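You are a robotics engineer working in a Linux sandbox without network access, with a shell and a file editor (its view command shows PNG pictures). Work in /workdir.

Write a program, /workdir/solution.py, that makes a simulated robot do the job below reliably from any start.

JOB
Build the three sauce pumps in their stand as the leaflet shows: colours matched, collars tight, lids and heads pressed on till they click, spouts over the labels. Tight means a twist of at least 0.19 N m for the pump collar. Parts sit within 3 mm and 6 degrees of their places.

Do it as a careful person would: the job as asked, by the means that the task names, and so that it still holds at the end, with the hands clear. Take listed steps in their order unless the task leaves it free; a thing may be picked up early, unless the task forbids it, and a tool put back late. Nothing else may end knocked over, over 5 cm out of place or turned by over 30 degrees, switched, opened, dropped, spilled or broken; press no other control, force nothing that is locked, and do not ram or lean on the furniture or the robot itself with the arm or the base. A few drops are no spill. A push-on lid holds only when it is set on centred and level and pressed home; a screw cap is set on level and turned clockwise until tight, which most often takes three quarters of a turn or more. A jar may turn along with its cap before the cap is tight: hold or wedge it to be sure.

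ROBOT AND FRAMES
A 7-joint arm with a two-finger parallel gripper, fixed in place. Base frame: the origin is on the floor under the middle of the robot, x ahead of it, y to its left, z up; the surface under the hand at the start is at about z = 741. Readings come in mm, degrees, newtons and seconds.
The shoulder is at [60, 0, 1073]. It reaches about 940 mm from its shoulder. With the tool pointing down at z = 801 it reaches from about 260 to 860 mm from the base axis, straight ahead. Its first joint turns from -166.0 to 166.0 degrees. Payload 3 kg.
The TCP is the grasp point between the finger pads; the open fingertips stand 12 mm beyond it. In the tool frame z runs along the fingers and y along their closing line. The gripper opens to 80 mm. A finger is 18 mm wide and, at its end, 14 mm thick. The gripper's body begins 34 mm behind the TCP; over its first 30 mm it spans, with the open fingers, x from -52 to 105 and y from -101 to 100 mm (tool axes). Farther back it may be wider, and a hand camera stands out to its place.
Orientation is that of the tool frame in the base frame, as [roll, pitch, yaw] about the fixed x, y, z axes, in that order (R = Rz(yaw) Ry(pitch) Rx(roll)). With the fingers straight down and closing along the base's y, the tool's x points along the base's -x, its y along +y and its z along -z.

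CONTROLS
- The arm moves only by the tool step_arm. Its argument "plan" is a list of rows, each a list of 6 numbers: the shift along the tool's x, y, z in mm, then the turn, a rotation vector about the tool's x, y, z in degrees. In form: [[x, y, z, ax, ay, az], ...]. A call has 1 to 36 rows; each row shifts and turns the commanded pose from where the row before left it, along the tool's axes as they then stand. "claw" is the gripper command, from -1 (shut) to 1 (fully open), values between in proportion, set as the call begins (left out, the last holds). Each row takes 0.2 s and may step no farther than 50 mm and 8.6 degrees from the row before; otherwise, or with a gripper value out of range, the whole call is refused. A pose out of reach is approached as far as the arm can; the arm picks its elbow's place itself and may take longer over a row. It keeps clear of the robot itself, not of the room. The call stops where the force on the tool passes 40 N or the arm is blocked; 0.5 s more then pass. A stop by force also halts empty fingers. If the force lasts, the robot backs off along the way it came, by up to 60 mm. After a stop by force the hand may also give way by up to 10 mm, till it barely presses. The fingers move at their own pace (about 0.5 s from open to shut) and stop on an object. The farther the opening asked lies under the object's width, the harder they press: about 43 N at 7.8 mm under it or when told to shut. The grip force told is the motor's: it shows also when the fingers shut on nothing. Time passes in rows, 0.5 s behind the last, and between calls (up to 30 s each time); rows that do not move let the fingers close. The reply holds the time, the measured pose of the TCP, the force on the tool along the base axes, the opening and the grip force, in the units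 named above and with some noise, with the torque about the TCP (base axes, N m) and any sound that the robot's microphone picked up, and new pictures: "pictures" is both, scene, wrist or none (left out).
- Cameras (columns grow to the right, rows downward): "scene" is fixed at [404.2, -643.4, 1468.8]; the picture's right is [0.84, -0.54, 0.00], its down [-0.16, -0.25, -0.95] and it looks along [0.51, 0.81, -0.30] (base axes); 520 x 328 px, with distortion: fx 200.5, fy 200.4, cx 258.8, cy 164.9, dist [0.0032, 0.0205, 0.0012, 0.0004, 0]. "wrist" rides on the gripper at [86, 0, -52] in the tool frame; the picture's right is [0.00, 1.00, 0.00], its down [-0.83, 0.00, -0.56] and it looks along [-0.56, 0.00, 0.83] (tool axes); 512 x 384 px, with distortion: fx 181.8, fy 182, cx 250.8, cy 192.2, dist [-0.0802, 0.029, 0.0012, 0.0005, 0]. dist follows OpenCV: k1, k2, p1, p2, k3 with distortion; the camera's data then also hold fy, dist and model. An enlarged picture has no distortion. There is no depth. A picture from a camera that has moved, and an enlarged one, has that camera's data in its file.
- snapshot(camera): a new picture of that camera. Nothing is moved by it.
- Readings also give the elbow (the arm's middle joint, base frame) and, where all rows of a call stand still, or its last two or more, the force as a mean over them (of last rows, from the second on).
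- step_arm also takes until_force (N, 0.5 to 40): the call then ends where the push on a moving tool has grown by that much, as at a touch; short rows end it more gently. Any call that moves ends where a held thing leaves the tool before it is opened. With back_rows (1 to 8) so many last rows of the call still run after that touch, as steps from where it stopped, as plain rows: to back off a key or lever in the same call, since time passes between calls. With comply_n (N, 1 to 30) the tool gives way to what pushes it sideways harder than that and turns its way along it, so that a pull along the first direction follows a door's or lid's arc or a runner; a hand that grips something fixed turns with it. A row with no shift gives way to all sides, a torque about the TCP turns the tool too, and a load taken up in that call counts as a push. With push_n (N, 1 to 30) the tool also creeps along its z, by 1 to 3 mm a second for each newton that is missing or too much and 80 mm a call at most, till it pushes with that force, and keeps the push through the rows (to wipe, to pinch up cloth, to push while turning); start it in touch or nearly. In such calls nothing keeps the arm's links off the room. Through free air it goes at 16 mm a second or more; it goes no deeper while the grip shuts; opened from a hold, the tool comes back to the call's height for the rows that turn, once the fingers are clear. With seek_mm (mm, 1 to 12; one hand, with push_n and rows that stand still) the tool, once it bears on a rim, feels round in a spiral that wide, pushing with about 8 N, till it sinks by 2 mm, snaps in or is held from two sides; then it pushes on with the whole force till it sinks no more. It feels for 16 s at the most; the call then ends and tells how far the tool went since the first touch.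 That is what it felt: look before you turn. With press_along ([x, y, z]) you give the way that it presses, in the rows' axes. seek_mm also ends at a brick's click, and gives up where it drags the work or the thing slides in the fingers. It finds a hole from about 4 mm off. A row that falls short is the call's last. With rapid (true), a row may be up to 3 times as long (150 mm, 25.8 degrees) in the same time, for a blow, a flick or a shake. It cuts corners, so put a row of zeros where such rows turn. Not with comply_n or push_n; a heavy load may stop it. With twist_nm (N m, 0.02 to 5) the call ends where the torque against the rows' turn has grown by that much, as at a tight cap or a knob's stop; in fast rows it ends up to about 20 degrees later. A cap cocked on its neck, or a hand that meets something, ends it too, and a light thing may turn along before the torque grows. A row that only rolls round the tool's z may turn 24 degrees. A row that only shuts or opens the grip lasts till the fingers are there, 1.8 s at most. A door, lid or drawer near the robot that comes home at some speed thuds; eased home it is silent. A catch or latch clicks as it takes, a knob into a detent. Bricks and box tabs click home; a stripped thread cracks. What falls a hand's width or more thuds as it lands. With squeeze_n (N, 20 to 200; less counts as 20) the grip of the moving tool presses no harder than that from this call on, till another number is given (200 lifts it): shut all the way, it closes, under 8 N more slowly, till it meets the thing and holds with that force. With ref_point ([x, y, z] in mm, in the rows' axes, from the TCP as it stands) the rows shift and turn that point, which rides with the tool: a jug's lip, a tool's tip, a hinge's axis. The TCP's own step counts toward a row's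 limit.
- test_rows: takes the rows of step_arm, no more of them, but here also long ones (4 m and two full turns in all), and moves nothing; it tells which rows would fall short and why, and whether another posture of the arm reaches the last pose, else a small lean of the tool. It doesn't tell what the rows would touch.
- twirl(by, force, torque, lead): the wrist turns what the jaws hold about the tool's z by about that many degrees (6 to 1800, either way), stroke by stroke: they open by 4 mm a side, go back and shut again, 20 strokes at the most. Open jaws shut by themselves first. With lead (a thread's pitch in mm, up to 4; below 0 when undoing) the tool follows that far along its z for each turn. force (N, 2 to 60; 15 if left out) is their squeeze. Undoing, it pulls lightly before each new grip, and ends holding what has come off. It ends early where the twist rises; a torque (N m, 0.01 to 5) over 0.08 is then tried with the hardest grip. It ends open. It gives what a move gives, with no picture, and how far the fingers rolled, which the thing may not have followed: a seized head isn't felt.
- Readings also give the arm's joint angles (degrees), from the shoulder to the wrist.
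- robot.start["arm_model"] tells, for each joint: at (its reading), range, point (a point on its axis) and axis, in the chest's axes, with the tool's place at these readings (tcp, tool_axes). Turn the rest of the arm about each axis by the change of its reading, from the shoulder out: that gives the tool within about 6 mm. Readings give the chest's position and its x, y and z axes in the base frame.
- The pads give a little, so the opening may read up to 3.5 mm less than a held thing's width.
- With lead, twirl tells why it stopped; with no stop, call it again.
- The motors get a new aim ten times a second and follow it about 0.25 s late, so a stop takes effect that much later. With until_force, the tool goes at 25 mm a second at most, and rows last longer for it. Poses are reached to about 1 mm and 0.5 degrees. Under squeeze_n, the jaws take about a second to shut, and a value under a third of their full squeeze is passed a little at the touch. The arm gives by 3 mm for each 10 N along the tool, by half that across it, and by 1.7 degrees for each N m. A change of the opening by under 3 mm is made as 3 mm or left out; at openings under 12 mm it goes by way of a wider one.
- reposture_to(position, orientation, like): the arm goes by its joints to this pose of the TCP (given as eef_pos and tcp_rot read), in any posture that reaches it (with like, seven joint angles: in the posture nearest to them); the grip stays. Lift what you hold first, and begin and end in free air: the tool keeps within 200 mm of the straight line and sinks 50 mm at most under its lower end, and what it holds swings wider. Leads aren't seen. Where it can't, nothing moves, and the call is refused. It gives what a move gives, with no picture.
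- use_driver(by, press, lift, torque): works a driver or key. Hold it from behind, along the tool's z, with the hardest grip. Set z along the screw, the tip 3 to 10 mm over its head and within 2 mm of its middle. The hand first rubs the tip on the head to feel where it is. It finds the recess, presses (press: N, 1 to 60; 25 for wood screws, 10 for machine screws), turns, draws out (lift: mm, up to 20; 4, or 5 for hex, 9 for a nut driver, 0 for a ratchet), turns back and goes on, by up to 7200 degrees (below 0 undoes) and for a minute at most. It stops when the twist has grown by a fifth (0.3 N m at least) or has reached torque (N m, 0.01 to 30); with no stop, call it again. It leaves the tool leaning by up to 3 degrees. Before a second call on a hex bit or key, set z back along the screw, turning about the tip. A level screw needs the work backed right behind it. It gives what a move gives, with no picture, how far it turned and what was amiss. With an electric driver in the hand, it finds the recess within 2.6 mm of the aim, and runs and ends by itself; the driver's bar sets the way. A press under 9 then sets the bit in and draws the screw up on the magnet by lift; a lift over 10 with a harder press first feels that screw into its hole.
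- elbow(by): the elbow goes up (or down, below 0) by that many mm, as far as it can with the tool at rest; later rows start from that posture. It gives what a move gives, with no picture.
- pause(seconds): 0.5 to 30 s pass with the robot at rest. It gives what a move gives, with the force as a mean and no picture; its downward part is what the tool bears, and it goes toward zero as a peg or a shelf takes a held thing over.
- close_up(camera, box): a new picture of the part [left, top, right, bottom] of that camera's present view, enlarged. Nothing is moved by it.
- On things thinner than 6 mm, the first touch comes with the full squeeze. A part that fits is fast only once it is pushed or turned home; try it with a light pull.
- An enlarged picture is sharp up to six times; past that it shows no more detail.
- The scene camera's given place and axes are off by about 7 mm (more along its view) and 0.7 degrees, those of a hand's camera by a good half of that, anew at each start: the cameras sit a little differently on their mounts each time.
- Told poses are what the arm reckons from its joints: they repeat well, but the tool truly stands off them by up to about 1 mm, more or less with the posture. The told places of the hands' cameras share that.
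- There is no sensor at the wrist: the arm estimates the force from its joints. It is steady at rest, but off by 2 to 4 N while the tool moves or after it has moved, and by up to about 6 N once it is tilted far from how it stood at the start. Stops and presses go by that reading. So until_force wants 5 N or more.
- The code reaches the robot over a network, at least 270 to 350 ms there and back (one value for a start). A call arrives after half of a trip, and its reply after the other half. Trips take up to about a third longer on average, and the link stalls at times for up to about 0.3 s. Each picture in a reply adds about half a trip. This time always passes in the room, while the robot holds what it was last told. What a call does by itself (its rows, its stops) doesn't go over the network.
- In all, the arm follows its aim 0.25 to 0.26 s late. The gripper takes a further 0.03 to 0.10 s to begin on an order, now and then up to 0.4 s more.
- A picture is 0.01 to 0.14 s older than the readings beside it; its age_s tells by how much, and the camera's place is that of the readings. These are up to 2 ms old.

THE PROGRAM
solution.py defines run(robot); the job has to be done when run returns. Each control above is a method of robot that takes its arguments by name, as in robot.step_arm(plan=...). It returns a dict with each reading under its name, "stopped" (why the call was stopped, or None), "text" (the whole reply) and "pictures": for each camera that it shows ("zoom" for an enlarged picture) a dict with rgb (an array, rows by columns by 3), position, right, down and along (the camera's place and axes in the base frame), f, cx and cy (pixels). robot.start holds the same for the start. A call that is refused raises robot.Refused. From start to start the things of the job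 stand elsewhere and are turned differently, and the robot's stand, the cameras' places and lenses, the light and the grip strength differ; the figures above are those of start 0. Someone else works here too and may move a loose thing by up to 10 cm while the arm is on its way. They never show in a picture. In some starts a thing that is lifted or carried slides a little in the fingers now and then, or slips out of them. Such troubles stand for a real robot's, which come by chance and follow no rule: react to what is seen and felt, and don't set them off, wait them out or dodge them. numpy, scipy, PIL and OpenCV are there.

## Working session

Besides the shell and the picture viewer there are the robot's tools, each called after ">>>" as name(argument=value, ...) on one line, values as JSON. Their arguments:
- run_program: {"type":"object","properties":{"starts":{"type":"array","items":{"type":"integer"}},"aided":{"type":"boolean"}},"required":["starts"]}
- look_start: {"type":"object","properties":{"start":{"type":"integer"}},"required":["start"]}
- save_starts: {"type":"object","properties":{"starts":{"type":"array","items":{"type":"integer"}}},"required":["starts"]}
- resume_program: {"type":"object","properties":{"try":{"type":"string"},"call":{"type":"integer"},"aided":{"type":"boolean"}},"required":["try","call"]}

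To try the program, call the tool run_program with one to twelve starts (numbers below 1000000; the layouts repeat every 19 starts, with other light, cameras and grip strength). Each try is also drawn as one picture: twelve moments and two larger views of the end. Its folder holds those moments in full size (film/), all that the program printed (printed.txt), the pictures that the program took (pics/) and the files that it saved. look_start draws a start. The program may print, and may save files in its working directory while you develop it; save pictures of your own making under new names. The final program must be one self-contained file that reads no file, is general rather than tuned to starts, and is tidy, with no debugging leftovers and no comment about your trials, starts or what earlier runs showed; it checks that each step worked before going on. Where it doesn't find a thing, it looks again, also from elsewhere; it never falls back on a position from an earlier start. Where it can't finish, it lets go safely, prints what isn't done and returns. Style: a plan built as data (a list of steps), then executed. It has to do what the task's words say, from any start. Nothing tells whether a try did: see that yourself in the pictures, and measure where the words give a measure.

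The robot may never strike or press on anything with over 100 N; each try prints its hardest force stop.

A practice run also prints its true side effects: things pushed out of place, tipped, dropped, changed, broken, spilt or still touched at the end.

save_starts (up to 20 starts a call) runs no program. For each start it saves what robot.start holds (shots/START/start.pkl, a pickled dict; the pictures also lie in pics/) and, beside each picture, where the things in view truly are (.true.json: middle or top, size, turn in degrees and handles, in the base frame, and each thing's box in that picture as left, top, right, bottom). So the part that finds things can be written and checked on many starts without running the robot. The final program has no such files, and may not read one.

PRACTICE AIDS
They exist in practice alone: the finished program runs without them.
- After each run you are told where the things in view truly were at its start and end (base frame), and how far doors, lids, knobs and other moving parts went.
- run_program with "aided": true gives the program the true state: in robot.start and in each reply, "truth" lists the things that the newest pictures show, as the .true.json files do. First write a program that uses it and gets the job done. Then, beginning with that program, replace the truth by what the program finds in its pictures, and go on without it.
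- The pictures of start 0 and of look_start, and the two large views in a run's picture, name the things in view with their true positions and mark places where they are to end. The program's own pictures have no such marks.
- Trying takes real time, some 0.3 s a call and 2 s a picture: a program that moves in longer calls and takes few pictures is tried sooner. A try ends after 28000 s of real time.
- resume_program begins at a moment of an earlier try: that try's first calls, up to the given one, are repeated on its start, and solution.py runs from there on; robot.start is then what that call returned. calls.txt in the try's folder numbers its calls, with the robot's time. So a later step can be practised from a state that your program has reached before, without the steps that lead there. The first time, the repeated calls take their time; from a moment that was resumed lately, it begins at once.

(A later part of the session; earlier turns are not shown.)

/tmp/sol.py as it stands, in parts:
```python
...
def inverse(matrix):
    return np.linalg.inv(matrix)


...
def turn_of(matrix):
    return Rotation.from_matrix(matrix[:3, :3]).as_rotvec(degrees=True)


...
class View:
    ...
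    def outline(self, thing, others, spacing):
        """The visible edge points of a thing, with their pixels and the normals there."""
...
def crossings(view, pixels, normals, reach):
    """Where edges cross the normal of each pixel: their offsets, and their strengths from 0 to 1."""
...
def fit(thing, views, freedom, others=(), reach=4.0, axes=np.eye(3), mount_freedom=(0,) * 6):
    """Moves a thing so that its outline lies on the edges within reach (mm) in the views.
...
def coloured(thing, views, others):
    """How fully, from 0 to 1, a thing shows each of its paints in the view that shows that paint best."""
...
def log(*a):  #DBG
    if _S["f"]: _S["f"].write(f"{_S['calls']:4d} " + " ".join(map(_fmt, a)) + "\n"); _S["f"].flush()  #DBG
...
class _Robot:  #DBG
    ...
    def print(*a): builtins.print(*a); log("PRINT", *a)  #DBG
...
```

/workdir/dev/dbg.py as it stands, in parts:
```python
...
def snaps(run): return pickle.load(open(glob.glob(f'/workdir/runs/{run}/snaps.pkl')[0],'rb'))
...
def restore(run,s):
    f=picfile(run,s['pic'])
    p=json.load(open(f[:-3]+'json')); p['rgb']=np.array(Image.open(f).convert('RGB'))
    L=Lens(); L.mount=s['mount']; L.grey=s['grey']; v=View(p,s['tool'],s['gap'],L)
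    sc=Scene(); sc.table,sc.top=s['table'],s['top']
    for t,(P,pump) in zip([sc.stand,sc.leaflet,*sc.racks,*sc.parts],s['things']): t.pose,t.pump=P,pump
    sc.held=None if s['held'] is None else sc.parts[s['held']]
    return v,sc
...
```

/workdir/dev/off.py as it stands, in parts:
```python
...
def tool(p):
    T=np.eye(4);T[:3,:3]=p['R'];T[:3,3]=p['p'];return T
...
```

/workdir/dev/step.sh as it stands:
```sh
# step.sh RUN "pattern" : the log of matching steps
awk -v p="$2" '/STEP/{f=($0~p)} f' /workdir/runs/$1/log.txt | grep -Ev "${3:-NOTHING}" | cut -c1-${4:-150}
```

View /workdir/v/a.png

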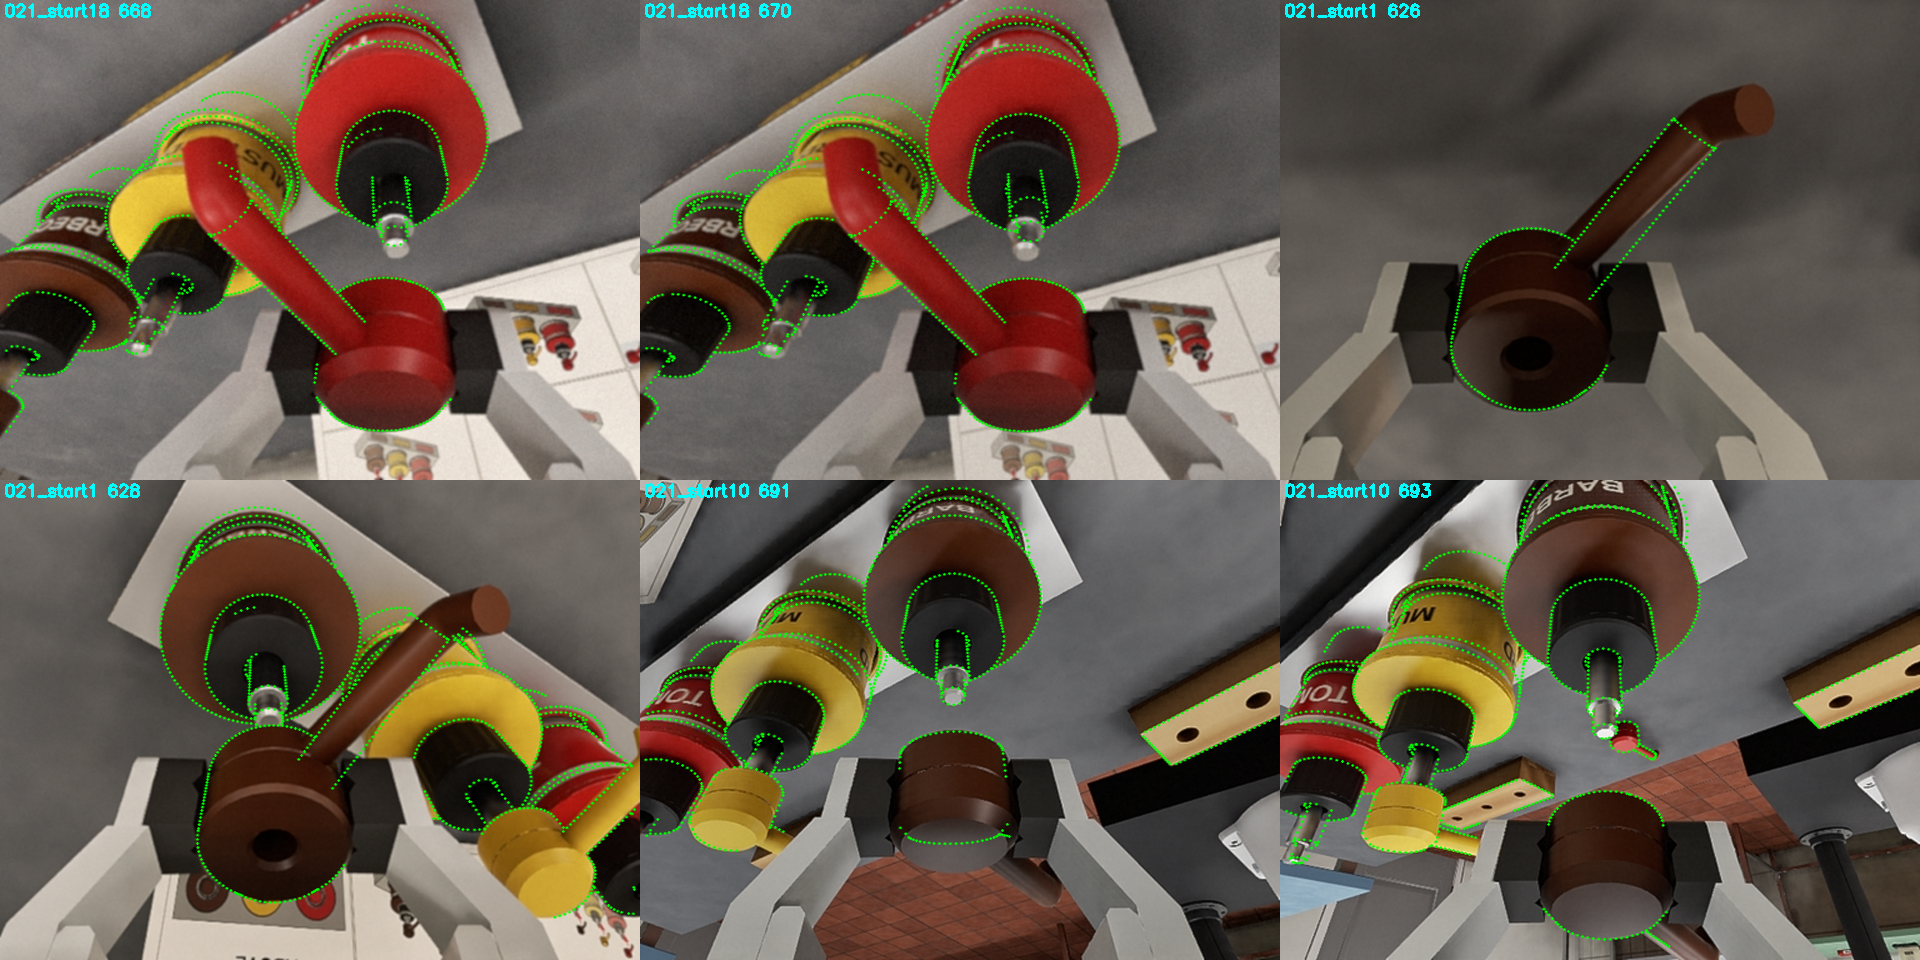

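```bash
cd /workdir && F="true|lower [^0]|lower 0 [^0]|elbow|confirm"; sh dev/step.sh 021_start10 "barbecue lid" "$F"; sh dev/step.sh 021_start16 "barbecue lid" "$F"; grep -B14 -A8 "barrel doesn't" runs/021_start10/log.txt | grep -Ev "lower [^0]|lower 0 [^0]" | cut -c1-130;  grep -B8 -A10 "left the tool" runs/021_start16/log.txt | cut -c1-130 | head -24; grep "seat" runs/021_start12/log.txt | tail -12
```

```text
 140 STEP install barbecue lid barbecue
 140 grasp 0.00 25.00 1 [667.9 -6.0 771.7 0.0 0.0 -0.0]
 148 closed 29.30 [-0.10 1.4 0.40]
 150 grip 29 0.73 [-6.8 0.5 27.2] [-6.7 -0.4 3.4] [-0.9 -1.8 0.0]
 152 grip 29 0.72 [-6.8 0.5 27.2] [-0.01 -0.07 0.02] [0.17 0.03 -0.00]
 152 pump barbecue jar 0.87 [0.23 -0.01 -0.16] 6.53 0.13
 155 lower 0 0 True [0.4 0.1 7.4] [-1.1 1.9 0.3]
 156 press 22 [1.1 0.26 -0.42] [-0.4 0.7 1.5] 
 157 press 31 [0.69 0.16 -1.0] [-0.6 0.9 2.6] 
 158 press 37 [3.1 1.1 -2.6] [-0.8 1.1 2.8] 
 158 PRINT Setback: the barbecue lid doesn't click
 163 grip 29 0.63 [-0.6 0.2 22.8] [6.2 -0.2 -4.4] [0.8 7.9 0.1]
 163 pump barbecue jar 0.88 [-0.00 0.62 0.04] 6.57 0.13
 165 grip 4 0.95 [-0.9 0.2 22.6] [-0.28 -0.03 -0.21] [-0.3 -7.6 0.0]
 165 pump barbecue jar 0.94 [-0.01 -0.29 -0.01] 6.56 0.13
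 167 grip 1 0.91 [-0.9 0.2 22.6] [-0.01 -0.01 -0.00] [0.00 -0.01 -0.00]
 167 pump barbecue jar 0.93 [0.19 0.21 -0.38] 6.18 0.13
 170 lower 0 0 True [0.9 -0.1 6.0] [-1.0 1.0 1.7]
 171    > step_arm ['heard: snap', 'stops so far: 1, the hardest at 42 N'] 31.20
 171 press 22 [0.65 0.02 -0.25] [0.70 0.40 -0.30] heard: snap
 174 seat 0.90 [0.33 0.64 -0.07] 0.28 -0.00
 142 STEP install barbecue lid barbecue
 142 grasp 0.00 25.00 1 [658.3 8.7 755.9 0.0 0.0 -0.0]
 150 closed 29.10 [-1.1 -0.30 1.0]
 152 grip 29 0.71 [-8.2 -0.0 27.0] [-8.2 -0.8 3.3] [-0.6 -2.1 0.3]
 154 grip 29 0.73 [-7.7 0.1 26.8] [0.49 0.15 -0.21] [-0.36 0.36 -0.00]
 154 pump barbecue jar 0.84 [0.05 0.10 -0.60] 6.25 0.12
 157 lower 0 0 True [0.4 0.7 8.2] [-0.50 0.70 0.40]
 158 press 22 [0.44 0.99 0.13] [-0.10 0.00 0.80] 
 159 press 31 [0.94 1.1 -0.07] [-0.1 -0.9 2.5] 
 160 press 37 [3.9 2.3 -0.7] [-0.4 0.2 5.7] 
 160 PRINT Setback: the barbecue lid doesn't click
 165 grip 9 0.95 [-0.1 0.2 22.9] [7.6 0.1 -3.9] [0.6 3.9 0.0]
 165 pump barbecue jar 0.85 [0.35 -1.1 0.30] 6.54 0.12
 167 grip 1 0.97 [-0.0 0.2 22.9] [0.07 -0.01 -0.02] [0.00 0.08 0.00]
 167 pump barbecue jar 0.91 [0.35 -0.05 0.16] 6.70 0.12
 170 lower 0 0 True [0.1 0.5 6.2] [-0.8 -1.2 1.8]
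 171    > step_arm ['heard: snap'] 31.00
 171 press 22 [0.45 1.0 0.03] [-1.2 -0.3 2.0] heard: snap
 174 seat 0.87 [-1.9 0.9 -0.2] 0.43 -0.00
 229       true barbecue jar [587.0, 176.0] [754.0, 849.0] yaw 88.00 tilt 0
 232 lower 0 0 True [0.2 1.0 37.3] [-1.2 2.2 2.0]
 269 PRINT Setback: the barrel doesn't go in
 272 grip 1 0.90 [1.6 -0.6 111.3] [1.1 0.76 -0.09] [-0.39 0.64 0.00]
 272 pump barbecue jar 0.88 [-3.0 -0.9 -0.3] 5.90 0.13
 272 pump barbecue lid 0.91 [-2.1 -0.2 0.0] 95.12 0.31
 272       true pump barrel [588.0, 176.0] [886.0, 999.0] yaw -172.00 tilt 1
 272       true barbecue jar [585.0, 176.0] [754.0, 849.0] yaw 87.00 tilt 0
 275 lower 0 0 True [1.6 1.2 9.8] [-0.70 1.4 0.80]
 280 seat 1.00 [-1.3 0.81 0.19] 0.16 0.00
 280       true pump barrel [587.0, 177.0] [764.0, 877.0] yaw -175.00 tilt 0
 174 STEP install barrel tomato
 174 grasp 11.00 25.00 1 [804.9 69.0 844.3 0.0 0.0 -6.0]
 177 confirm True [347.8 751.7 732.4] [-0.60 0.35] 0.00
 177       true pump barrel [347.0, 751.0] [733.0, 846.0] yaw -152.00 tilt 0
 179 confirm True [347.8 751.9 732.4] [0.03 0.18] 0.00
 179       true pump barrel [347.0, 751.0] [733.0, 846.0] yaw -152.00 tilt 0
 182 closed 30.70 [-0.80 -1.2 0.40]
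 184 grip 1 0.97 [11.8 -0.8 111.1] [0.10 -0.47 -0.22] [0.15 0.03 0.00]
 185    > step_arm ['stopped in row 4: the held thing left the tool; the commanded pose is now the measured one'] 0.00
 185 PRINT Setback: stopped in row 4: the held thing left the tool; the commanded pose is now the measured one
 186 grasp 11.00 25.00 1 [791.4 68.0 979.1 -0.1 -0.0 -6.0]
 188 doubt barrel [357.7 733.0 867.2] [347.3 752.0 732.4] 0.95
 188 grasp 11.00 25.00 1 [805.2 69.1 844.3 0.0 0.0 -6.0]
 191 confirm True [346.5 752.1 732.4] [-0.76 0.04] 0.00
 191       true pump barrel [346.0, 751.0] [733.0, 846.0] yaw -158.00 tilt 0
 193 confirm True [347.1 752.2 732.4] [0.54 0.17] 0.00
 193       true pump barrel [346.0, 751.0] [733.0, 846.0] yaw -158.00 tilt 0
 196 closed 30.40 [-0.80 -0.20 0.30]
 198 grip 1 0.99 [12.7 -1.0 110.8] [0.21 -0.37 -0.73] [0.42 0.06 0.00]
 200 grip 1 0.95 [12.7 -1.0 110.9] [0.06 -0.06 0.12] [0.01 0.14 -0.00]
 315 seat 0.96 [3.0 0.8 0.0] 0.31 0.00
 335 seat 0.97 [1.5 1.5 5.9] 0.19 -0.00
 352 seat 0.96 [0.3 2.5 4.4] 0.38 0.00
 370 seat 0.97 [0.1 3.1 3.0] 0.82 -0.00
 414 seat 0.95 [-0.9 2.7 -0.1] 0.34 -0.00
 434 seat 0.96 [1.5 1.9 5.9] 0.60 -0.00
 492 seat 0.94 [-0.9 2.6 -0.1] 0.34 -0.00
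 513 seat 0.90 [2.2 2.4 5.9] 1.00 -0.00
 573 seat 0.79 [1.3 3.9 -0.1] 0.30 0.00
 593 seat 0.92 [0.6 2.9 0.4] 0.14 -0.78
 612 seat 0.91 [0.3 2.1 0.8] 0.05 -1.36
 632 seat 0.94 [0.9 4.1 0.0] 0.29 -0.21
```

```bash
cd /workdir/dev && cat > t18.py <<'E'
# collect the in-hand views of runs: (run, call, kind, n-th view)
from dbg import *
import re
def inhand(pattern):
    for d in sorted(glob.glob('/workdir/runs/'+pattern)):
        run=d.split('/')[-1]; last=None; k=0
        for s in snaps(run):
            if s['tag']!='raw': continue
            if s['held'] is None: last=None; continue
            if s['held']!=last: k=0; g0=s['grip']
            last=s['held']; yield run,s,k,g0; k+=1
if __name__=='__main__':
  for run,s,k,g0 in inhand(sys.argv[1]):
    if k>1: continue
    v,sc=restore(run,s); t=sc.held; t.pose=v.tool@g0; fr=np.array((3,1,4,2,6,5*(t.kind=='head')))
    q=fit(t,[v],fr/4,(),1,v.tool[:3,:3]); c=coloured(t,[v],()); g=inverse(v.tool)@t.pose
    if q<.8 or c<.85: print(run[4:],s['pic'],t,k,'%.2f %.2f'%(q,c),(g-g0)[:3,3].round(1),turn_of(g@inverse(g0)).round(1))
E
python3 t18.py '021_*'
```

```text
start1 52 tomato jar 1 0.75 1.00 [-0.4  0.1  0.4] [ 0.2 -0.1  0. ]
start1 68 mustard jar 0 0.54 1.00 [-0.1  0.9  0.4] [ 0.1 -0.   0. ]
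start1 70 mustard jar 1 0.57 1.00 [-0.3  1.1  0.3] [ 0.1 -0.   0. ]
start1 142 barbecue lid 0 0.47 1.00 [-0.3  0.1 -0.1] [-0.   0.4  0. ]
start1 144 barbecue lid 1 0.49 1.00 [-0.3  0.5  0.2] [-0.2  0.3 -0. ]
start1 626 barbecue head 0 0.53 0.86 [ 0.1 -0.5 -0.7] [ 0.4 -2.3  0.8]
start1 628 barbecue head 1 0.65 0.93 [-0.2 -0.2 -1.3] [ 0.3 -3.1 -0. ]
start10 49 tomato jar 0 0.63 1.00 [ 1.3 -0.9  3.6] [ 0.9  0.7 -0. ]
start10 51 tomato jar 1 0.41 1.00 [ 0.7 -1.   1.5] [ 0.6  0.5 -0. ]
start10 67 mustard jar 0 0.69 1.00 [-1.5 -1.1  0.6] [-0.1 -0.4  0. ]
start10 69 mustard jar 1 0.67 1.00 [-1.3 -1.1  0.6] [-0.  -0.3  0. ]
start10 123 mustard lid 0 0.46 1.00 [-0.4  0.2  0.5] [0.  0.4 0. ]
start10 126 mustard lid 1 0.51 1.00 [-0.5 -0.6  0.4] [0.6 0.2 0. ]
start10 150 barbecue lid 0 0.43 1.00 [-0.7 -0.2  0.1] [-0.4  0.2 -0. ]
start10 152 barbecue lid 1 0.49 0.98 [-1.   0.4  0.2] [-2.2 -0.6  0. ]
start10 290 plunger 0 0.49 1.00 [-0.   1.5  0.1] [-1.2  1.   0. ]
start10 691 barbecue head 1 0.88 0.60 [-1.1 -1.  -0.2] [-0.1 -1.9 -1.4]
start11 51 barbecue jar 0 0.58 1.00 [0.4 1.  0.1] [-0.1  0.1  0. ]
start11 71 tomato jar 1 0.70 1.00 [ 0.9  0.8 -0.1] [0.4 0.  0. ]
start11 124 mustard lid 0 0.46 1.00 [ 0.5  0.  -0.1] [-0.1  0.4  0. ]
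start11 126 mustard lid 1 0.44 1.00 [ 0.6  0.1 -0. ] [-0.1  0.5  0. ]
start11 580 tomato head 0 0.55 1.00 [ 2.5 -1.   0.5] [-0.8  1.9  2.2]
start11 582 tomato head 1 0.57 1.00 [ 1.3 -0.3  1.3] [-0.2  3.3  0.7]
start12 51 barbecue jar 0 0.65 1.00 [-1.6  0.5  0.6] [ 0.2 -0.3 -0. ]
start12 71 tomato jar 1 0.60 1.00 [1.1 0.6 0.5] [-0.2  0.4  0. ]
start12 87 mustard jar 0 0.64 1.00 [-0.6  0.4  0.3] [ 0.3 -0.3  0. ]
start12 105 tomato lid 0 0.50 1.00 [-0.4 -0.1  0.6] [0.3 0.1 0. ]
start12 107 tomato lid 1 0.47 1.00 [ 0.6 -0.2 -0. ] [0.2 0.4 0. ]
start12 127 mustard lid 0 0.70 1.00 [-1.9  0.5  1. ] [ 1.2 -1.8  0. ]
start12 129 mustard lid 1 0.69 1.00 [-2.8  0.3  1.1] [ 0.8 -2.7 -0. ]
start12 146 barbecue lid 0 0.75 1.00 [-1.  -0.   0.1] [-1.1 -0.4 -0. ]
start12 148 barbecue lid 1 0.73 1.00 [-0.9 -0.3  0.3] [-0.9 -0.6 -0. ]
start12 584 tomato head 0 0.37 1.00 [-0.9  0.9  0.3] [-0.5  0.6 -1.2]
start12 586 tomato head 1 0.45 1.00 [-0.4  1.4 -0.3] [-0.2  0.4 -2.3]
start12 605 mustard head 1 0.58 1.00 [ 0.1  0.4 -0.7] [ 0.2  0.1 -1.4]
start12 622 barbecue head 0 0.55 0.87 [-0.4 -0.4  0. ] [-0.3  0.1  1. ]
start12 624 barbecue head 1 0.56 0.90 [-0.7 -0.7 -0.3] [ 0.  -0.8  0.7]
start14 54 tomato jar 1 0.62 1.00 [0.2 0.5 0.5] [0.1 0.1 0. ]
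start14 70 mustard jar 0 0.65 1.00 [-1.1 -0.4  0.2] [-0.1 -0.4  0. ]
start14 272 plunger 0 0.50 1.00 [ 0.4 -0.6  0.8] [ 0.5  0.7 -0. ]
start14 274 plunger 1 0.57 1.00 [ 1.9 -0.6  0.8] [ 0.5  2.  -0. ]
start14 557 tomato head 0 0.72 0.97 [-0.2  0.7 -0.7] [-0.2  0.6 -1. ]
start14 579 mustard head 0 0.40 0.97 [ 0.7  0.4 -0.4] [ 0.   0.1 -1.9]
start14 581 mustard head 1 0.49 1.00 [2.3 0.6 1.2] [ 0.1  4.5 -1.2]
start15 73 tomato jar 0 0.36 1.00 [1.3 1.4 1.3] [-1.2  0.2 -0. ]
start15 75 tomato jar 1 0.35 1.00 [1.4 1.3 1.4] [-0.9  0.3 -0. ]
start15 109 barbecue head 0 0.55 0.97 [-0.2  0.3  0.2] [-0.8  0.7  0.6]
start15 113 barbecue head 1 0.54 1.00 [-0.1  0.4  0.7] [-0.5  0.   0.7]
start15 148 mustard lid 0 0.49 1.00 [ 0.1 -0.3  0.2] [-0.3  0.2  0. ]
start15 150 mustard lid 1 0.48 0.99 [ 0.3 -0.3 -0.2] [-0.4  0.2  0. ]
start15 247 plunger 1 0.53 1.00 [ 1.  -2.2  0.9] [ 1.4  1.5 -0. ]
start16 57 mustard jar 0 0.69 1.00 [-1.9 -0.9  0.2] [-0.2 -0.3  0. ]
start16 59 mustard jar 1 0.78 1.00 [-1.5 -0.8 -0.3] [ 0.2 -0.5 -0. ]
start16 94 tomato jar 0 0.74 1.00 [ 0.4  1.  -0.3] [-0.1  1.   0. ]
start16 114 tomato lid 1 0.46 0.95 [ 0.3  0.4 -0.1] [0.2 1.9 0. ]
start16 152 barbecue lid 0 0.31 0.94 [-1.2 -0.1 -0.2] [ 0.1 -2.   0. ]
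start16 154 barbecue lid 1 0.47 0.98 [-1.3 -0.6  0.4] [ 0.7 -0.2  0. ]
start16 322 collar 1 0.59 1.00 [-0.9  1.7 -0.4] [-2.7  0.2 -0. ]
start16 622 barbecue head 1 0.54 0.89 [-0.4  0.4  1.3] [ 0.  -0.8  0.9]
start18 76 tomato jar 1 0.77 1.00 [-1.3  1.1  0.4] [ 0.8 -0.1 -0. ]
start18 112 barbecue jar 0 0.71 1.00 [-0.6  0.4  0.3] [ 0.6  0.4 -0. ]
start18 151 mustard lid 1 0.76 1.00 [-1.   0.1  0.7] [-0.2  0.1 -0. ]
start18 293 plunger 1 0.80 1.00 [ 0.4 -0.2  0.4] [-0.1  0.4  0. ]
start18 644 barbecue head 0 0.47 1.00 [ 1.5 -1.2  1. ] [-0.1  1.9  2.5]
start18 646 barbecue head 1 0.45 1.00 [ 0.6 -1.1  0.4] [-0.1  0.2  3.1]
start5 61 tomato jar 1 0.66 1.00 [ 1.6  0.7 -0.1] [-0.1  0.3  0. ]
start5 79 mustard jar 1 0.77 1.00 [-1.3 -0.9 -0.4] [ 0.4 -0.7 -0. ]
start5 132 mustard lid 0 0.65 1.00 [-0.4 -0.4 -0.3] [ 1.9 -0.7 -0. ]
start5 134 mustard lid 1 0.66 1.00 [-0.2 -0.6 -0.4] [ 1.9 -0.8  0. ]
start5 591 tomato head 0 0.92 0.70 [ 0.6 -0.4 -0.6] [0.2 0.6 0.2]
start5 593 tomato head 1 0.91 0.74 [ 0.7 -0.2 -0.5] [-0.   0.7  0.1]
start7 51 tomato jar 0 0.73 1.00 [-0.1  0.4  0.1] [ 1.   0.3 -0. ]
start7 53 tomato jar 1 0.56 1.00 [0.2 1.3 0. ] [0. 0. 0.]
start7 69 mustard jar 0 0.61 1.00 [-1.6  1.3  0.3] [ 0.4 -0.6 -0. ]
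start7 71 mustard jar 1 0.58 1.00 [-1.1  1.9  0.6] [-0.6  0.1  0. ]
start7 87 barbecue jar 0 0.78 1.00 [ 0.4 -0.3 -0.1] [-0.7  0.3 -0. ]
start7 282 collar 0 0.80 1.00 [ 0.7 -0.2 -0.6] [ 0.3 -0.7 -0. ]
start7 393 collar 0 0.73 1.00 [-0.1  0.8  0. ] [-0.1  0.  -0. ]
start7 594 barbecue head 0 0.50 1.00 [ 0.2 -1.  -0.3] [ 0.  -1.   2.6]
start7 596 barbecue head 1 0.60 1.00 [ 1.  -0.6  0.9] [0.3 1.6 1.3]
start7 617 tomato head 1 0.77 1.00 [ 0.   0.9 -0.3] [0.  1.1 0.1]
start8 73 tomato jar 0 0.76 1.00 [-0.5 -0.9  0. ] [-0.6  0.3  0. ]
start8 91 mustard jar 0 0.63 1.00 [-1.  -0.1  0.3] [ 0.3 -0.4 -0. ]
start8 109 barbecue jar 0 0.71 1.00 [-0.7 -0.4  0.3] [ 1.2  0.3 -0. ]
start8 111 barbecue jar 1 0.60 1.00 [-0.8 -0.7 -0.2] [ 0.6 -0.2 -0. ]
start8 618 barbecue head 0 0.47 1.00 [ 1.3  0.4 -0.1] [ 0.2  2.3 -1.5]
start8 620 barbecue head 1 0.54 1.00 [-0.6  0.7  0.5] [-0.1  1.1 -1.8]
start9 56 barbecue jar 0 0.65 1.00 [-0.2  1.1  0.4] [-0.1 -0.1 -0. ]
start9 74 tomato jar 0 0.69 1.00 [-2.4  0.4  0.6] [ 0.2 -0.4  0. ]
start9 94 mustard jar 1 0.66 1.00 [-2.5  0.7  0.7] [ 0.4 -0.4 -0. ]
start9 275 collar 0 0.64 1.00 [ 0.3  0.3 -0.6] [1.6 1.9 0. ]
start9 277 collar 1 0.66 1.00 [ 0.  -0.2 -0.3] [ 1.1  1.7 -0. ]
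start9 572 barbecue head 0 0.93 0.68 [-0.1 -0.7 -0.2] [ 0.2 -0.   0.4]
```

```bash
cd /workdir && python3 dev/dbg.py 021_start10 123 150 021_start16 152 021_start12 127 584 021_start1 68
```

```text
(no output)
```

View /workdir/v/a.png

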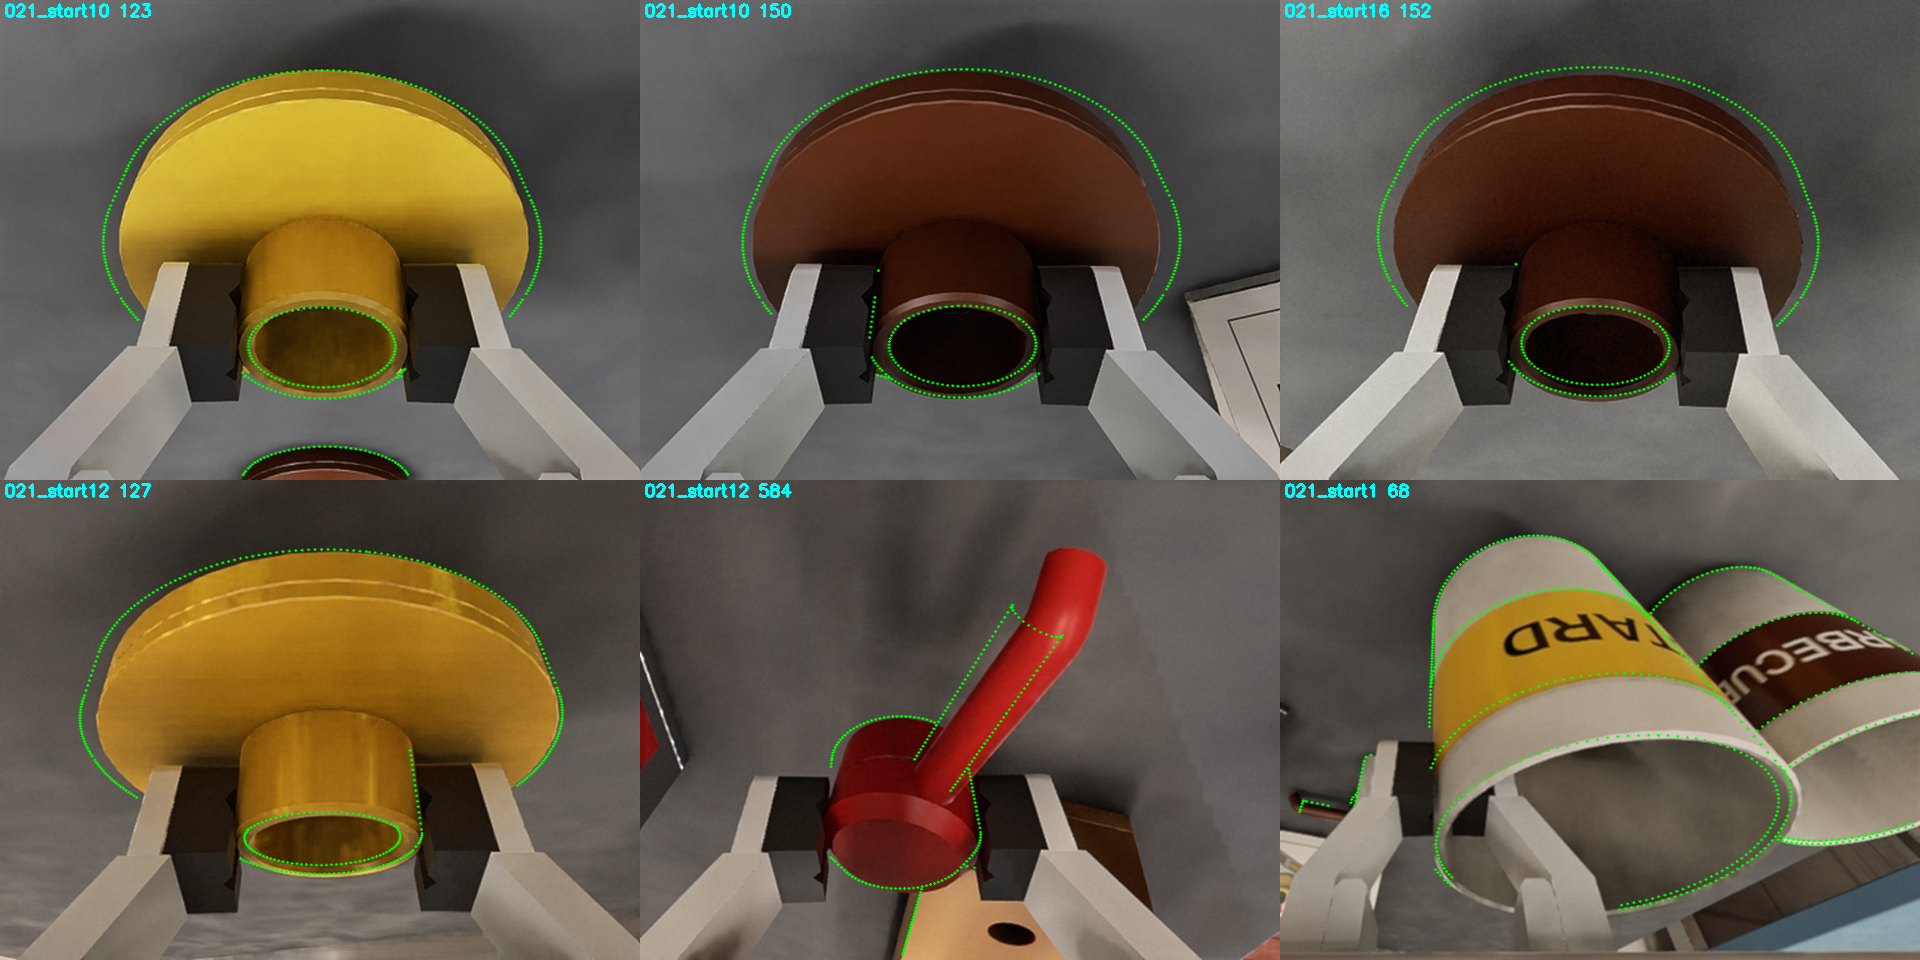

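```bash
cd /workdir/dev && cat > t19.py <<'E'
from t18 import *
out={}
for run,s,k,g0 in inhand(sys.argv[1]):
    if k>1: continue
    v,sc=restore(run,s); t=sc.held
    if t.kind not in sys.argv[2:]: continue
    fr=np.array((2,2,1,1,1,3*(t.kind=='head'))); R=[]
    for sq in np.arange(.88,1.03,.01):
        t.pose=v.tool@np.diag([1,sq,1,1])@g0
        fit(t,[v],fr,(),3,v.tool[:3,:3])
        pts,px,nn=v.outline(t,(),3); off,st=crossings(v,px,nn,5)
        R.append(((np.minimum(1,4*st)*np.exp(-.5*(off/1.3)**2)).max(1).mean(),sq))
    q,sq=max(R); out.setdefault(t.kind,[]).append((v.gap,sq,q,k))
import matplotlib; matplotlib.use('Agg'); import matplotlib.pyplot as plt
fig,ax=plt.subplots(1,len(out),figsize=(4*len(out),3.5),squeeze=False)
for a,(k,L) in zip(ax[0],out.items()): L=np.array(L); a.scatter(L[:,0],L[:,1]+.002*L[:,3],c=L[:,2],vmin=.5,vmax=1,cmap='jet'); a.set_title(k)
plt.savefig('/workdir/v/a.png')
E
python3 -c "import matplotlib" 2>&1; time python3 t19.py '021_start1*' lid head barrel collar
```

```text
Traceback (most recent call last):
  File "<string>", line 1, in <module>
    import matplotlib
ModuleNotFoundError: No module named 'matplotlib'Traceback (most recent call last):
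  File "/workdir/dev/t19.py", line 14, in <module>
    import matplotlib; matplotlib.use('Agg'); import matplotlib.pyplot as plt
    ^^^^^^^^^^^^^^^^^
ModuleNotFoundError: No module named 'matplotlib'

real	0m48.327s
user	0m48.227s
sys	0m0.423s
```

```bash
cd /workdir/dev && python3 - <<'E'
s=open('t19.py').read(); s=s[:s.index('import matplotlib')].replace('if k>1: continue','if k>0: continue')
s+='''for k,L in out.items(): print(k,' '.join('%.1f:%.0f/%.0f'%(g,100*sq,100*q) for g,sq,q,_ in sorted(L)))
'''
open('t19.py','w').write(s)
E
python3 t19.py '021_start1*' jar lid head barrel collar
```

```text
jar 3.4:100/94 3.4:100/94 3.4:100/96 3.5:100/94 3.6:100/89 3.6:100/95 3.7:100/96 3.7:100/97 3.9:100/93 4.0:100/93 4.0:101/90 4.2:100/93 4.2:100/95 4.2:102/85 4.3:100/93 4.3:100/95 4.3:100/97 4.4:100/92 4.4:100/93 4.4:100/93 4.4:100/95 4.4:100/96 4.5:100/93 4.7:100/97
lid 29.0:94/95 29.1:93/95 29.1:94/94 29.3:93/88 29.4:94/92 29.4:94/92 29.6:95/93 29.6:95/93 29.6:97/92 29.9:98/91 30.4:99/92 30.4:100/93 30.4:100/95 30.5:99/93 30.5:100/91 30.8:100/93 30.8:100/94 31.0:100/90 31.0:100/93 31.0:100/94 31.1:100/91 31.2:100/90 31.2:100/93 31.4:100/92
barrel 30.3:100/96 30.4:100/95 30.4:100/96 30.4:100/97 30.5:100/96 30.5:100/97 30.6:100/95 30.6:100/97 30.7:100/96 30.7:100/98 30.8:100/94 30.8:100/94 30.8:100/95 30.8:100/96 30.8:100/97 30.8:100/98 30.8:101/95 31.0:99/89 31.0:100/94 31.0:100/95 31.0:100/95 31.0:100/97 31.1:100/95 31.1:101/95 31.3:100/94
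collar 40.3:100/78 40.3:100/84 40.5:100/90 40.6:100/74 40.6:100/86 40.6:101/85 40.6:101/89 40.7:100/88 40.7:101/84 40.8:101/88 40.9:100/89 41.0:101/84 41.1:101/86 41.1:101/87 41.2:100/80 41.2:100/81 41.2:100/83 41.2:101/79 41.2:101/84 41.3:101/81 41.3:101/83 41.3:101/85 41.4:101/82 42.2:101/81
head 28.5:102/92 28.5:102/92 28.6:102/90 28.7:101/84 28.7:102/44 28.7:102/54 28.8:101/96 28.8:102/88 28.8:102/91 28.8:102/92 28.8:102/94 28.8:102/94 28.9:98/87 28.9:98/91 28.9:101/57 28.9:102/92 28.9:103/84 29.0:100/87 29.1:100/88 29.1:102/87 29.1:103/72 29.1:103/84 29.1:103/88 29.3:99/78 29.7:103/53
```

```bash
cd /workdir/dev && cat > t20.py <<'E'
# slides seen in the logs, nudges needed, moved things
import re,glob,sys,numpy as np,collections
nud=collections.defaultdict(list)
for d in sorted(glob.glob('/workdir/runs/'+sys.argv[1]+'_*')):
    k=0
    for l in open(d+'/log.txt'):
        w=l.split()
        if len(w)<2: continue
        if w[1]=='STEP': step=' '.join(w[2:5]); kind=w[-2]; nud[kind]+=[0]*(w[2]=='install')
        if w[1]=='closed': k=0
        if w[1]=='lower' and w[2:4]!=['0','0']: nud[kind][-1]+=1
        if w[1]=='doubt': print(d[-8:],step,'|',l.strip()[:110])
        if w[1]=='grip':
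            A=[np.array(a.split(),float) for a in re.findall(r'\[(.*?)\]',l)]
            if k and float(w[3])>.78 and q>.78 and (np.linalg.norm(A[1])>1.2 or np.linalg.norm(A[2])>3): print(d[-8:],step,'|',l.strip())
            k+=1; q=float(w[3])
for k,v in nud.items(): print(k,dict(collections.Counter(v)))
E
python3 t20.py 021
```

```text
1_start1 install plunger barbecue | 258 doubt plunger [520.6 185.2 741.5] [520.6 185.2 741.5] 0.19
1_start1 install tomato head | 557 grip 29 0.85 [1.3 0.7 13.5] [1.7 0.2 -0.7] [-1.6 4.7 -1.4]
1_start1 install tomato head | 559 grip 29 0.83 [-0.3 0.7 14.1] [-1.7 0.0 0.6] [0.3 -5.1 1.2]
1_start1 install barbecue head | 601 doubt barbecue head [409.1 744.6 736.0] [389.6 803.9 736.0] 0.81
1_start1 install barbecue head | 616 doubt barbecue head [388.6 802.3 736.0] [367.1 754.0 736.0] 0.91
_start10 install barrel barbecue | 272 grip 1 0.90 [1.6 -0.6 111.3] [1.1 0.76 -0.09] [-0.39 0.64 0.00]
_start10 install collar barbecue | 542 doubt collar [452.7 237.3 748.2] [438.0 319.7 748.2] 0.98
_start14 install plunger barbecue | 274 grip 1 0.95 [-0.1 -0.5 90.5] [1.3 -0.08 0.39] [0.07 1.3 0.00]
_start16 install tomato lid | 114 grip 9 0.98 [-0.4 -0.0 30.2] [0.0 -0.1 6.9] [0.34 0.25 -0.00]
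_start16 install barrel tomato | 188 doubt barrel [357.7 733.0 867.2] [347.3 752.0 732.4] 0.95
_start16 install barbecue head | 622 grip 3 0.92 [1.0 -0.2 16.2] [1.2 -0.12 1.3] [0.8 6.8 2.9]
_start18 install mustard jar | 84 doubt mustard jar [583.3 338.0 737.5] [658.5 391.7 737.5] 0.89
1_start7 install barbecue head | 596 grip 2 0.89 [4.0 0.2 14.1] [-1.7 -0.4 1.1] [0.6 -1.7 2.4]
1_start7 install tomato head | 617 grip 3 0.85 [0.5 0.2 16.0] [0.47 0.06 0.18] [-0.8 3.2 -1.5]
1_start8 install tomato jar | 63 doubt barbecue jar [182.0 676.6 748.3] [134.4 694.3 748.3] 0.91
1_start9 install collar barbecue | 462 doubt collar [664.7 459.9 739.3] [619.0 537.8 739.3] 0.96
jar {0: 36}
lid {0: 35, 1: 1}
barrel {5: 1, 0: 24, 2: 3, 12: 1, 1: 2, 6: 1, 11: 1, 4: 3}
plunger {0: 36}
collar {0: 29, 2: 3, 8: 1, 5: 1, 1: 2}
head {0: 32, 24: 1, 12: 1, 1: 1, 48: 1}
```

```bash
cd /workdir && for d in runs/021_*; do sh dev/step.sh $(basename $d) "install (barrel|collar)" true | awk -v r=${d#*start} '/STEP/{if(n>m)print r,k,g,"|",first,"| ok",last; k=$4;n=0;m=(k=="collar")?2:1} /grip/{g=$5$6$7} /lower/{n++; if(n==1)first=$6" "$7" "$8; if($3!=0||$4!=0)last=$3" "$4" "$6" "$7" "$8} END{if(n>m)print r,k,g,"|",first,"| ok",last}'; done; sh dev/step.sh 021_start14 "plunger barbecue" "true.*(jar|barrel)|pump " | head -12;  sh dev/step.sh 021_start8 "jar" "true|pump |stand|seat|lower" | cut -c1-100 | sed -n 8,24p
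```

```text
1 barrel [0.51.1110.1] | [0.1 0.1 37.5] | ok 2 0 [-0.5 -0.1 11.2]
1 collar [0.10.620.6] | [0.36 0.69 -0.35] | ok -1 0 [0.5 1.3 15.0]
10 barrel [0.3-0.0110.7] | [0.9 -0.1 37.3] | ok -1 0 [0.1 -0.1 10.6]
10 barrel [1.6-0.6111.3] | [0.2 1.0 37.3] | ok -3 0 [0.8 0.6 36.7]
11 barrel [1.10.3110.6] | [-0.2 0.2 36.7] | ok -1 0 [0.3 0.2 10.4]
11 barrel [2.10.9110.7] | [0.9 0.3 37.1] | ok 1 0 [0.8 0.4 10.6]
12 barrel [12.71.0110.5] | [1.9 -0.5 37.4] | ok -2 0 [0.1 -0.2 9.9]
12 barrel [1.40.3110.5] | [0.3 0.1 37.2] | ok 3 0 [-0.1 -0.5 9.0]
14 barrel [12.5-0.6111.5] | [0.8 1.0 37.3] | ok 0 -1 [0.1 0.7 5.3]
14 barrel [0.8-1.1111.0] | [-0.2 0.9 37.3] | ok -1 0 [0.4 0.5 10.1]
15 barrel [0.81.3110.6] | [0.7 -1.6 32.3] | ok 1 0 [0.5 -0.8 9.0]
15 collar [-0.3-0.121.0] | [0.9 0.8 2.9] | ok 1.30 -1.30 [0.23 -0.57 -0.36]
16 barrel [0.2-0.4111.1] | [-0.7 0.6 37.5] | ok 0 -1 [-0.5 0.2 10.2]
16 collar [-0.90.021.1] | [0.8 -0.8 2.8] | ok 1 0 [0.3 -0.7 11.1]
18 collar [0.00.121.3] | [0.2 0.0 2.8] | ok 1 0 [0.4 -0.0 11.2]
7 barrel [1.41.0111.6] | [1.0 0.9 37.0] | ok 0 -1 [0.3 0.5 9.5]
7 collar [-0.60.422.1] | [0.9 0.7 2.2] | ok 2 0 [0.73 0.05 0.58]
8 collar [-0.6-0.220.8] | [0.2 1.0 2.6] | ok 1 0 [0.26 -0.13 -0.84]
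8 collar [-0.1-0.121.2] | [0.4 0.2 2.2] | ok 1 0 [-0.11 0.13 0.60]
 262 STEP install plunger barbecue
 262 grasp 0.00 25.00 1 [488.3 23.4 812.6 0.0 0.0 -0.0]
 265 confirm True [508.9 194.0 737.6] [0.69 0.35] 0.00
 267 confirm True [508.9 193.8 737.6] [-0.07 -0.19] 0.00
 270 closed 12.00 [0.20 0.00 0.00]
 272 grip 16 0.85 [-1.4 -0.4 90.1] [-1.4 -0.9 14.8] [0.56 -1.1 -0.00]
 274 grip 1 0.95 [-0.1 -0.5 90.5] [1.3 -0.08 0.39] [0.07 1.3 0.00]
 277 lower 0 0 True [0.1 0.4 4.6] [-0.40 0.10 1.3]
 280 seat 0.94 [-2.5 -2.3 0.0] 0.19 -0.00
  73 grip 2 0.94 [-1.3 -35.2 81.1] [-0.85 -1.3 -0.57] [-0.37 -0.07 -0.00]
  75 grip 1 0.92 [-1.4 -35.2 81.2] [-0.06 0.03 0.18] [-0.07 0.05 0.00]
  81 STEP install mustard jar mustard
  81 grasp 0.00 23.57 1 [623.5 84.0 830.3 3.3 0.0 -0.0]
  84 confirm True [88.8 621.4 748.3] [-0.40 -0.22] 0.00
  86 confirm True [88.9 621.5 748.3] [0.12 0.03] 0.00
  89 closed 3.50 [-1.3 0.2 2.7]
  91 grip 1 0.95 [-0.3 34.3 81.6] [-0.62 -0.55 -0.90] [0.54 -0.12 -0.00]
  93 grip 1 0.93 [-0.4 34.3 81.8] [-0.08 0.02 0.17] [0.09 0.02 0.00]
  99 STEP install barbecue jar barbecue
  99 grasp 0.00 25.00 1 [699.3 80.9 830.3 3.0 0.0 -0.0]
 102 confirm True [133.7 694.6 748.3] [-0.74 0.33] 0.00
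 104 confirm True [134.0 694.9 748.3] [0.29 0.31] 0.00
 107 closed 4.30 [-0.3 0.0 1.5]
 109 grip 2 0.94 [-0.4 34.1 81.9] [-0.86 -0.35 -1.1] [0.90 -0.10 0.00]
 111 grip 1 0.92 [-0.4 34.1 82.1] [0.02 -0.05 0.20] [0.10 0.04 0.00]
```

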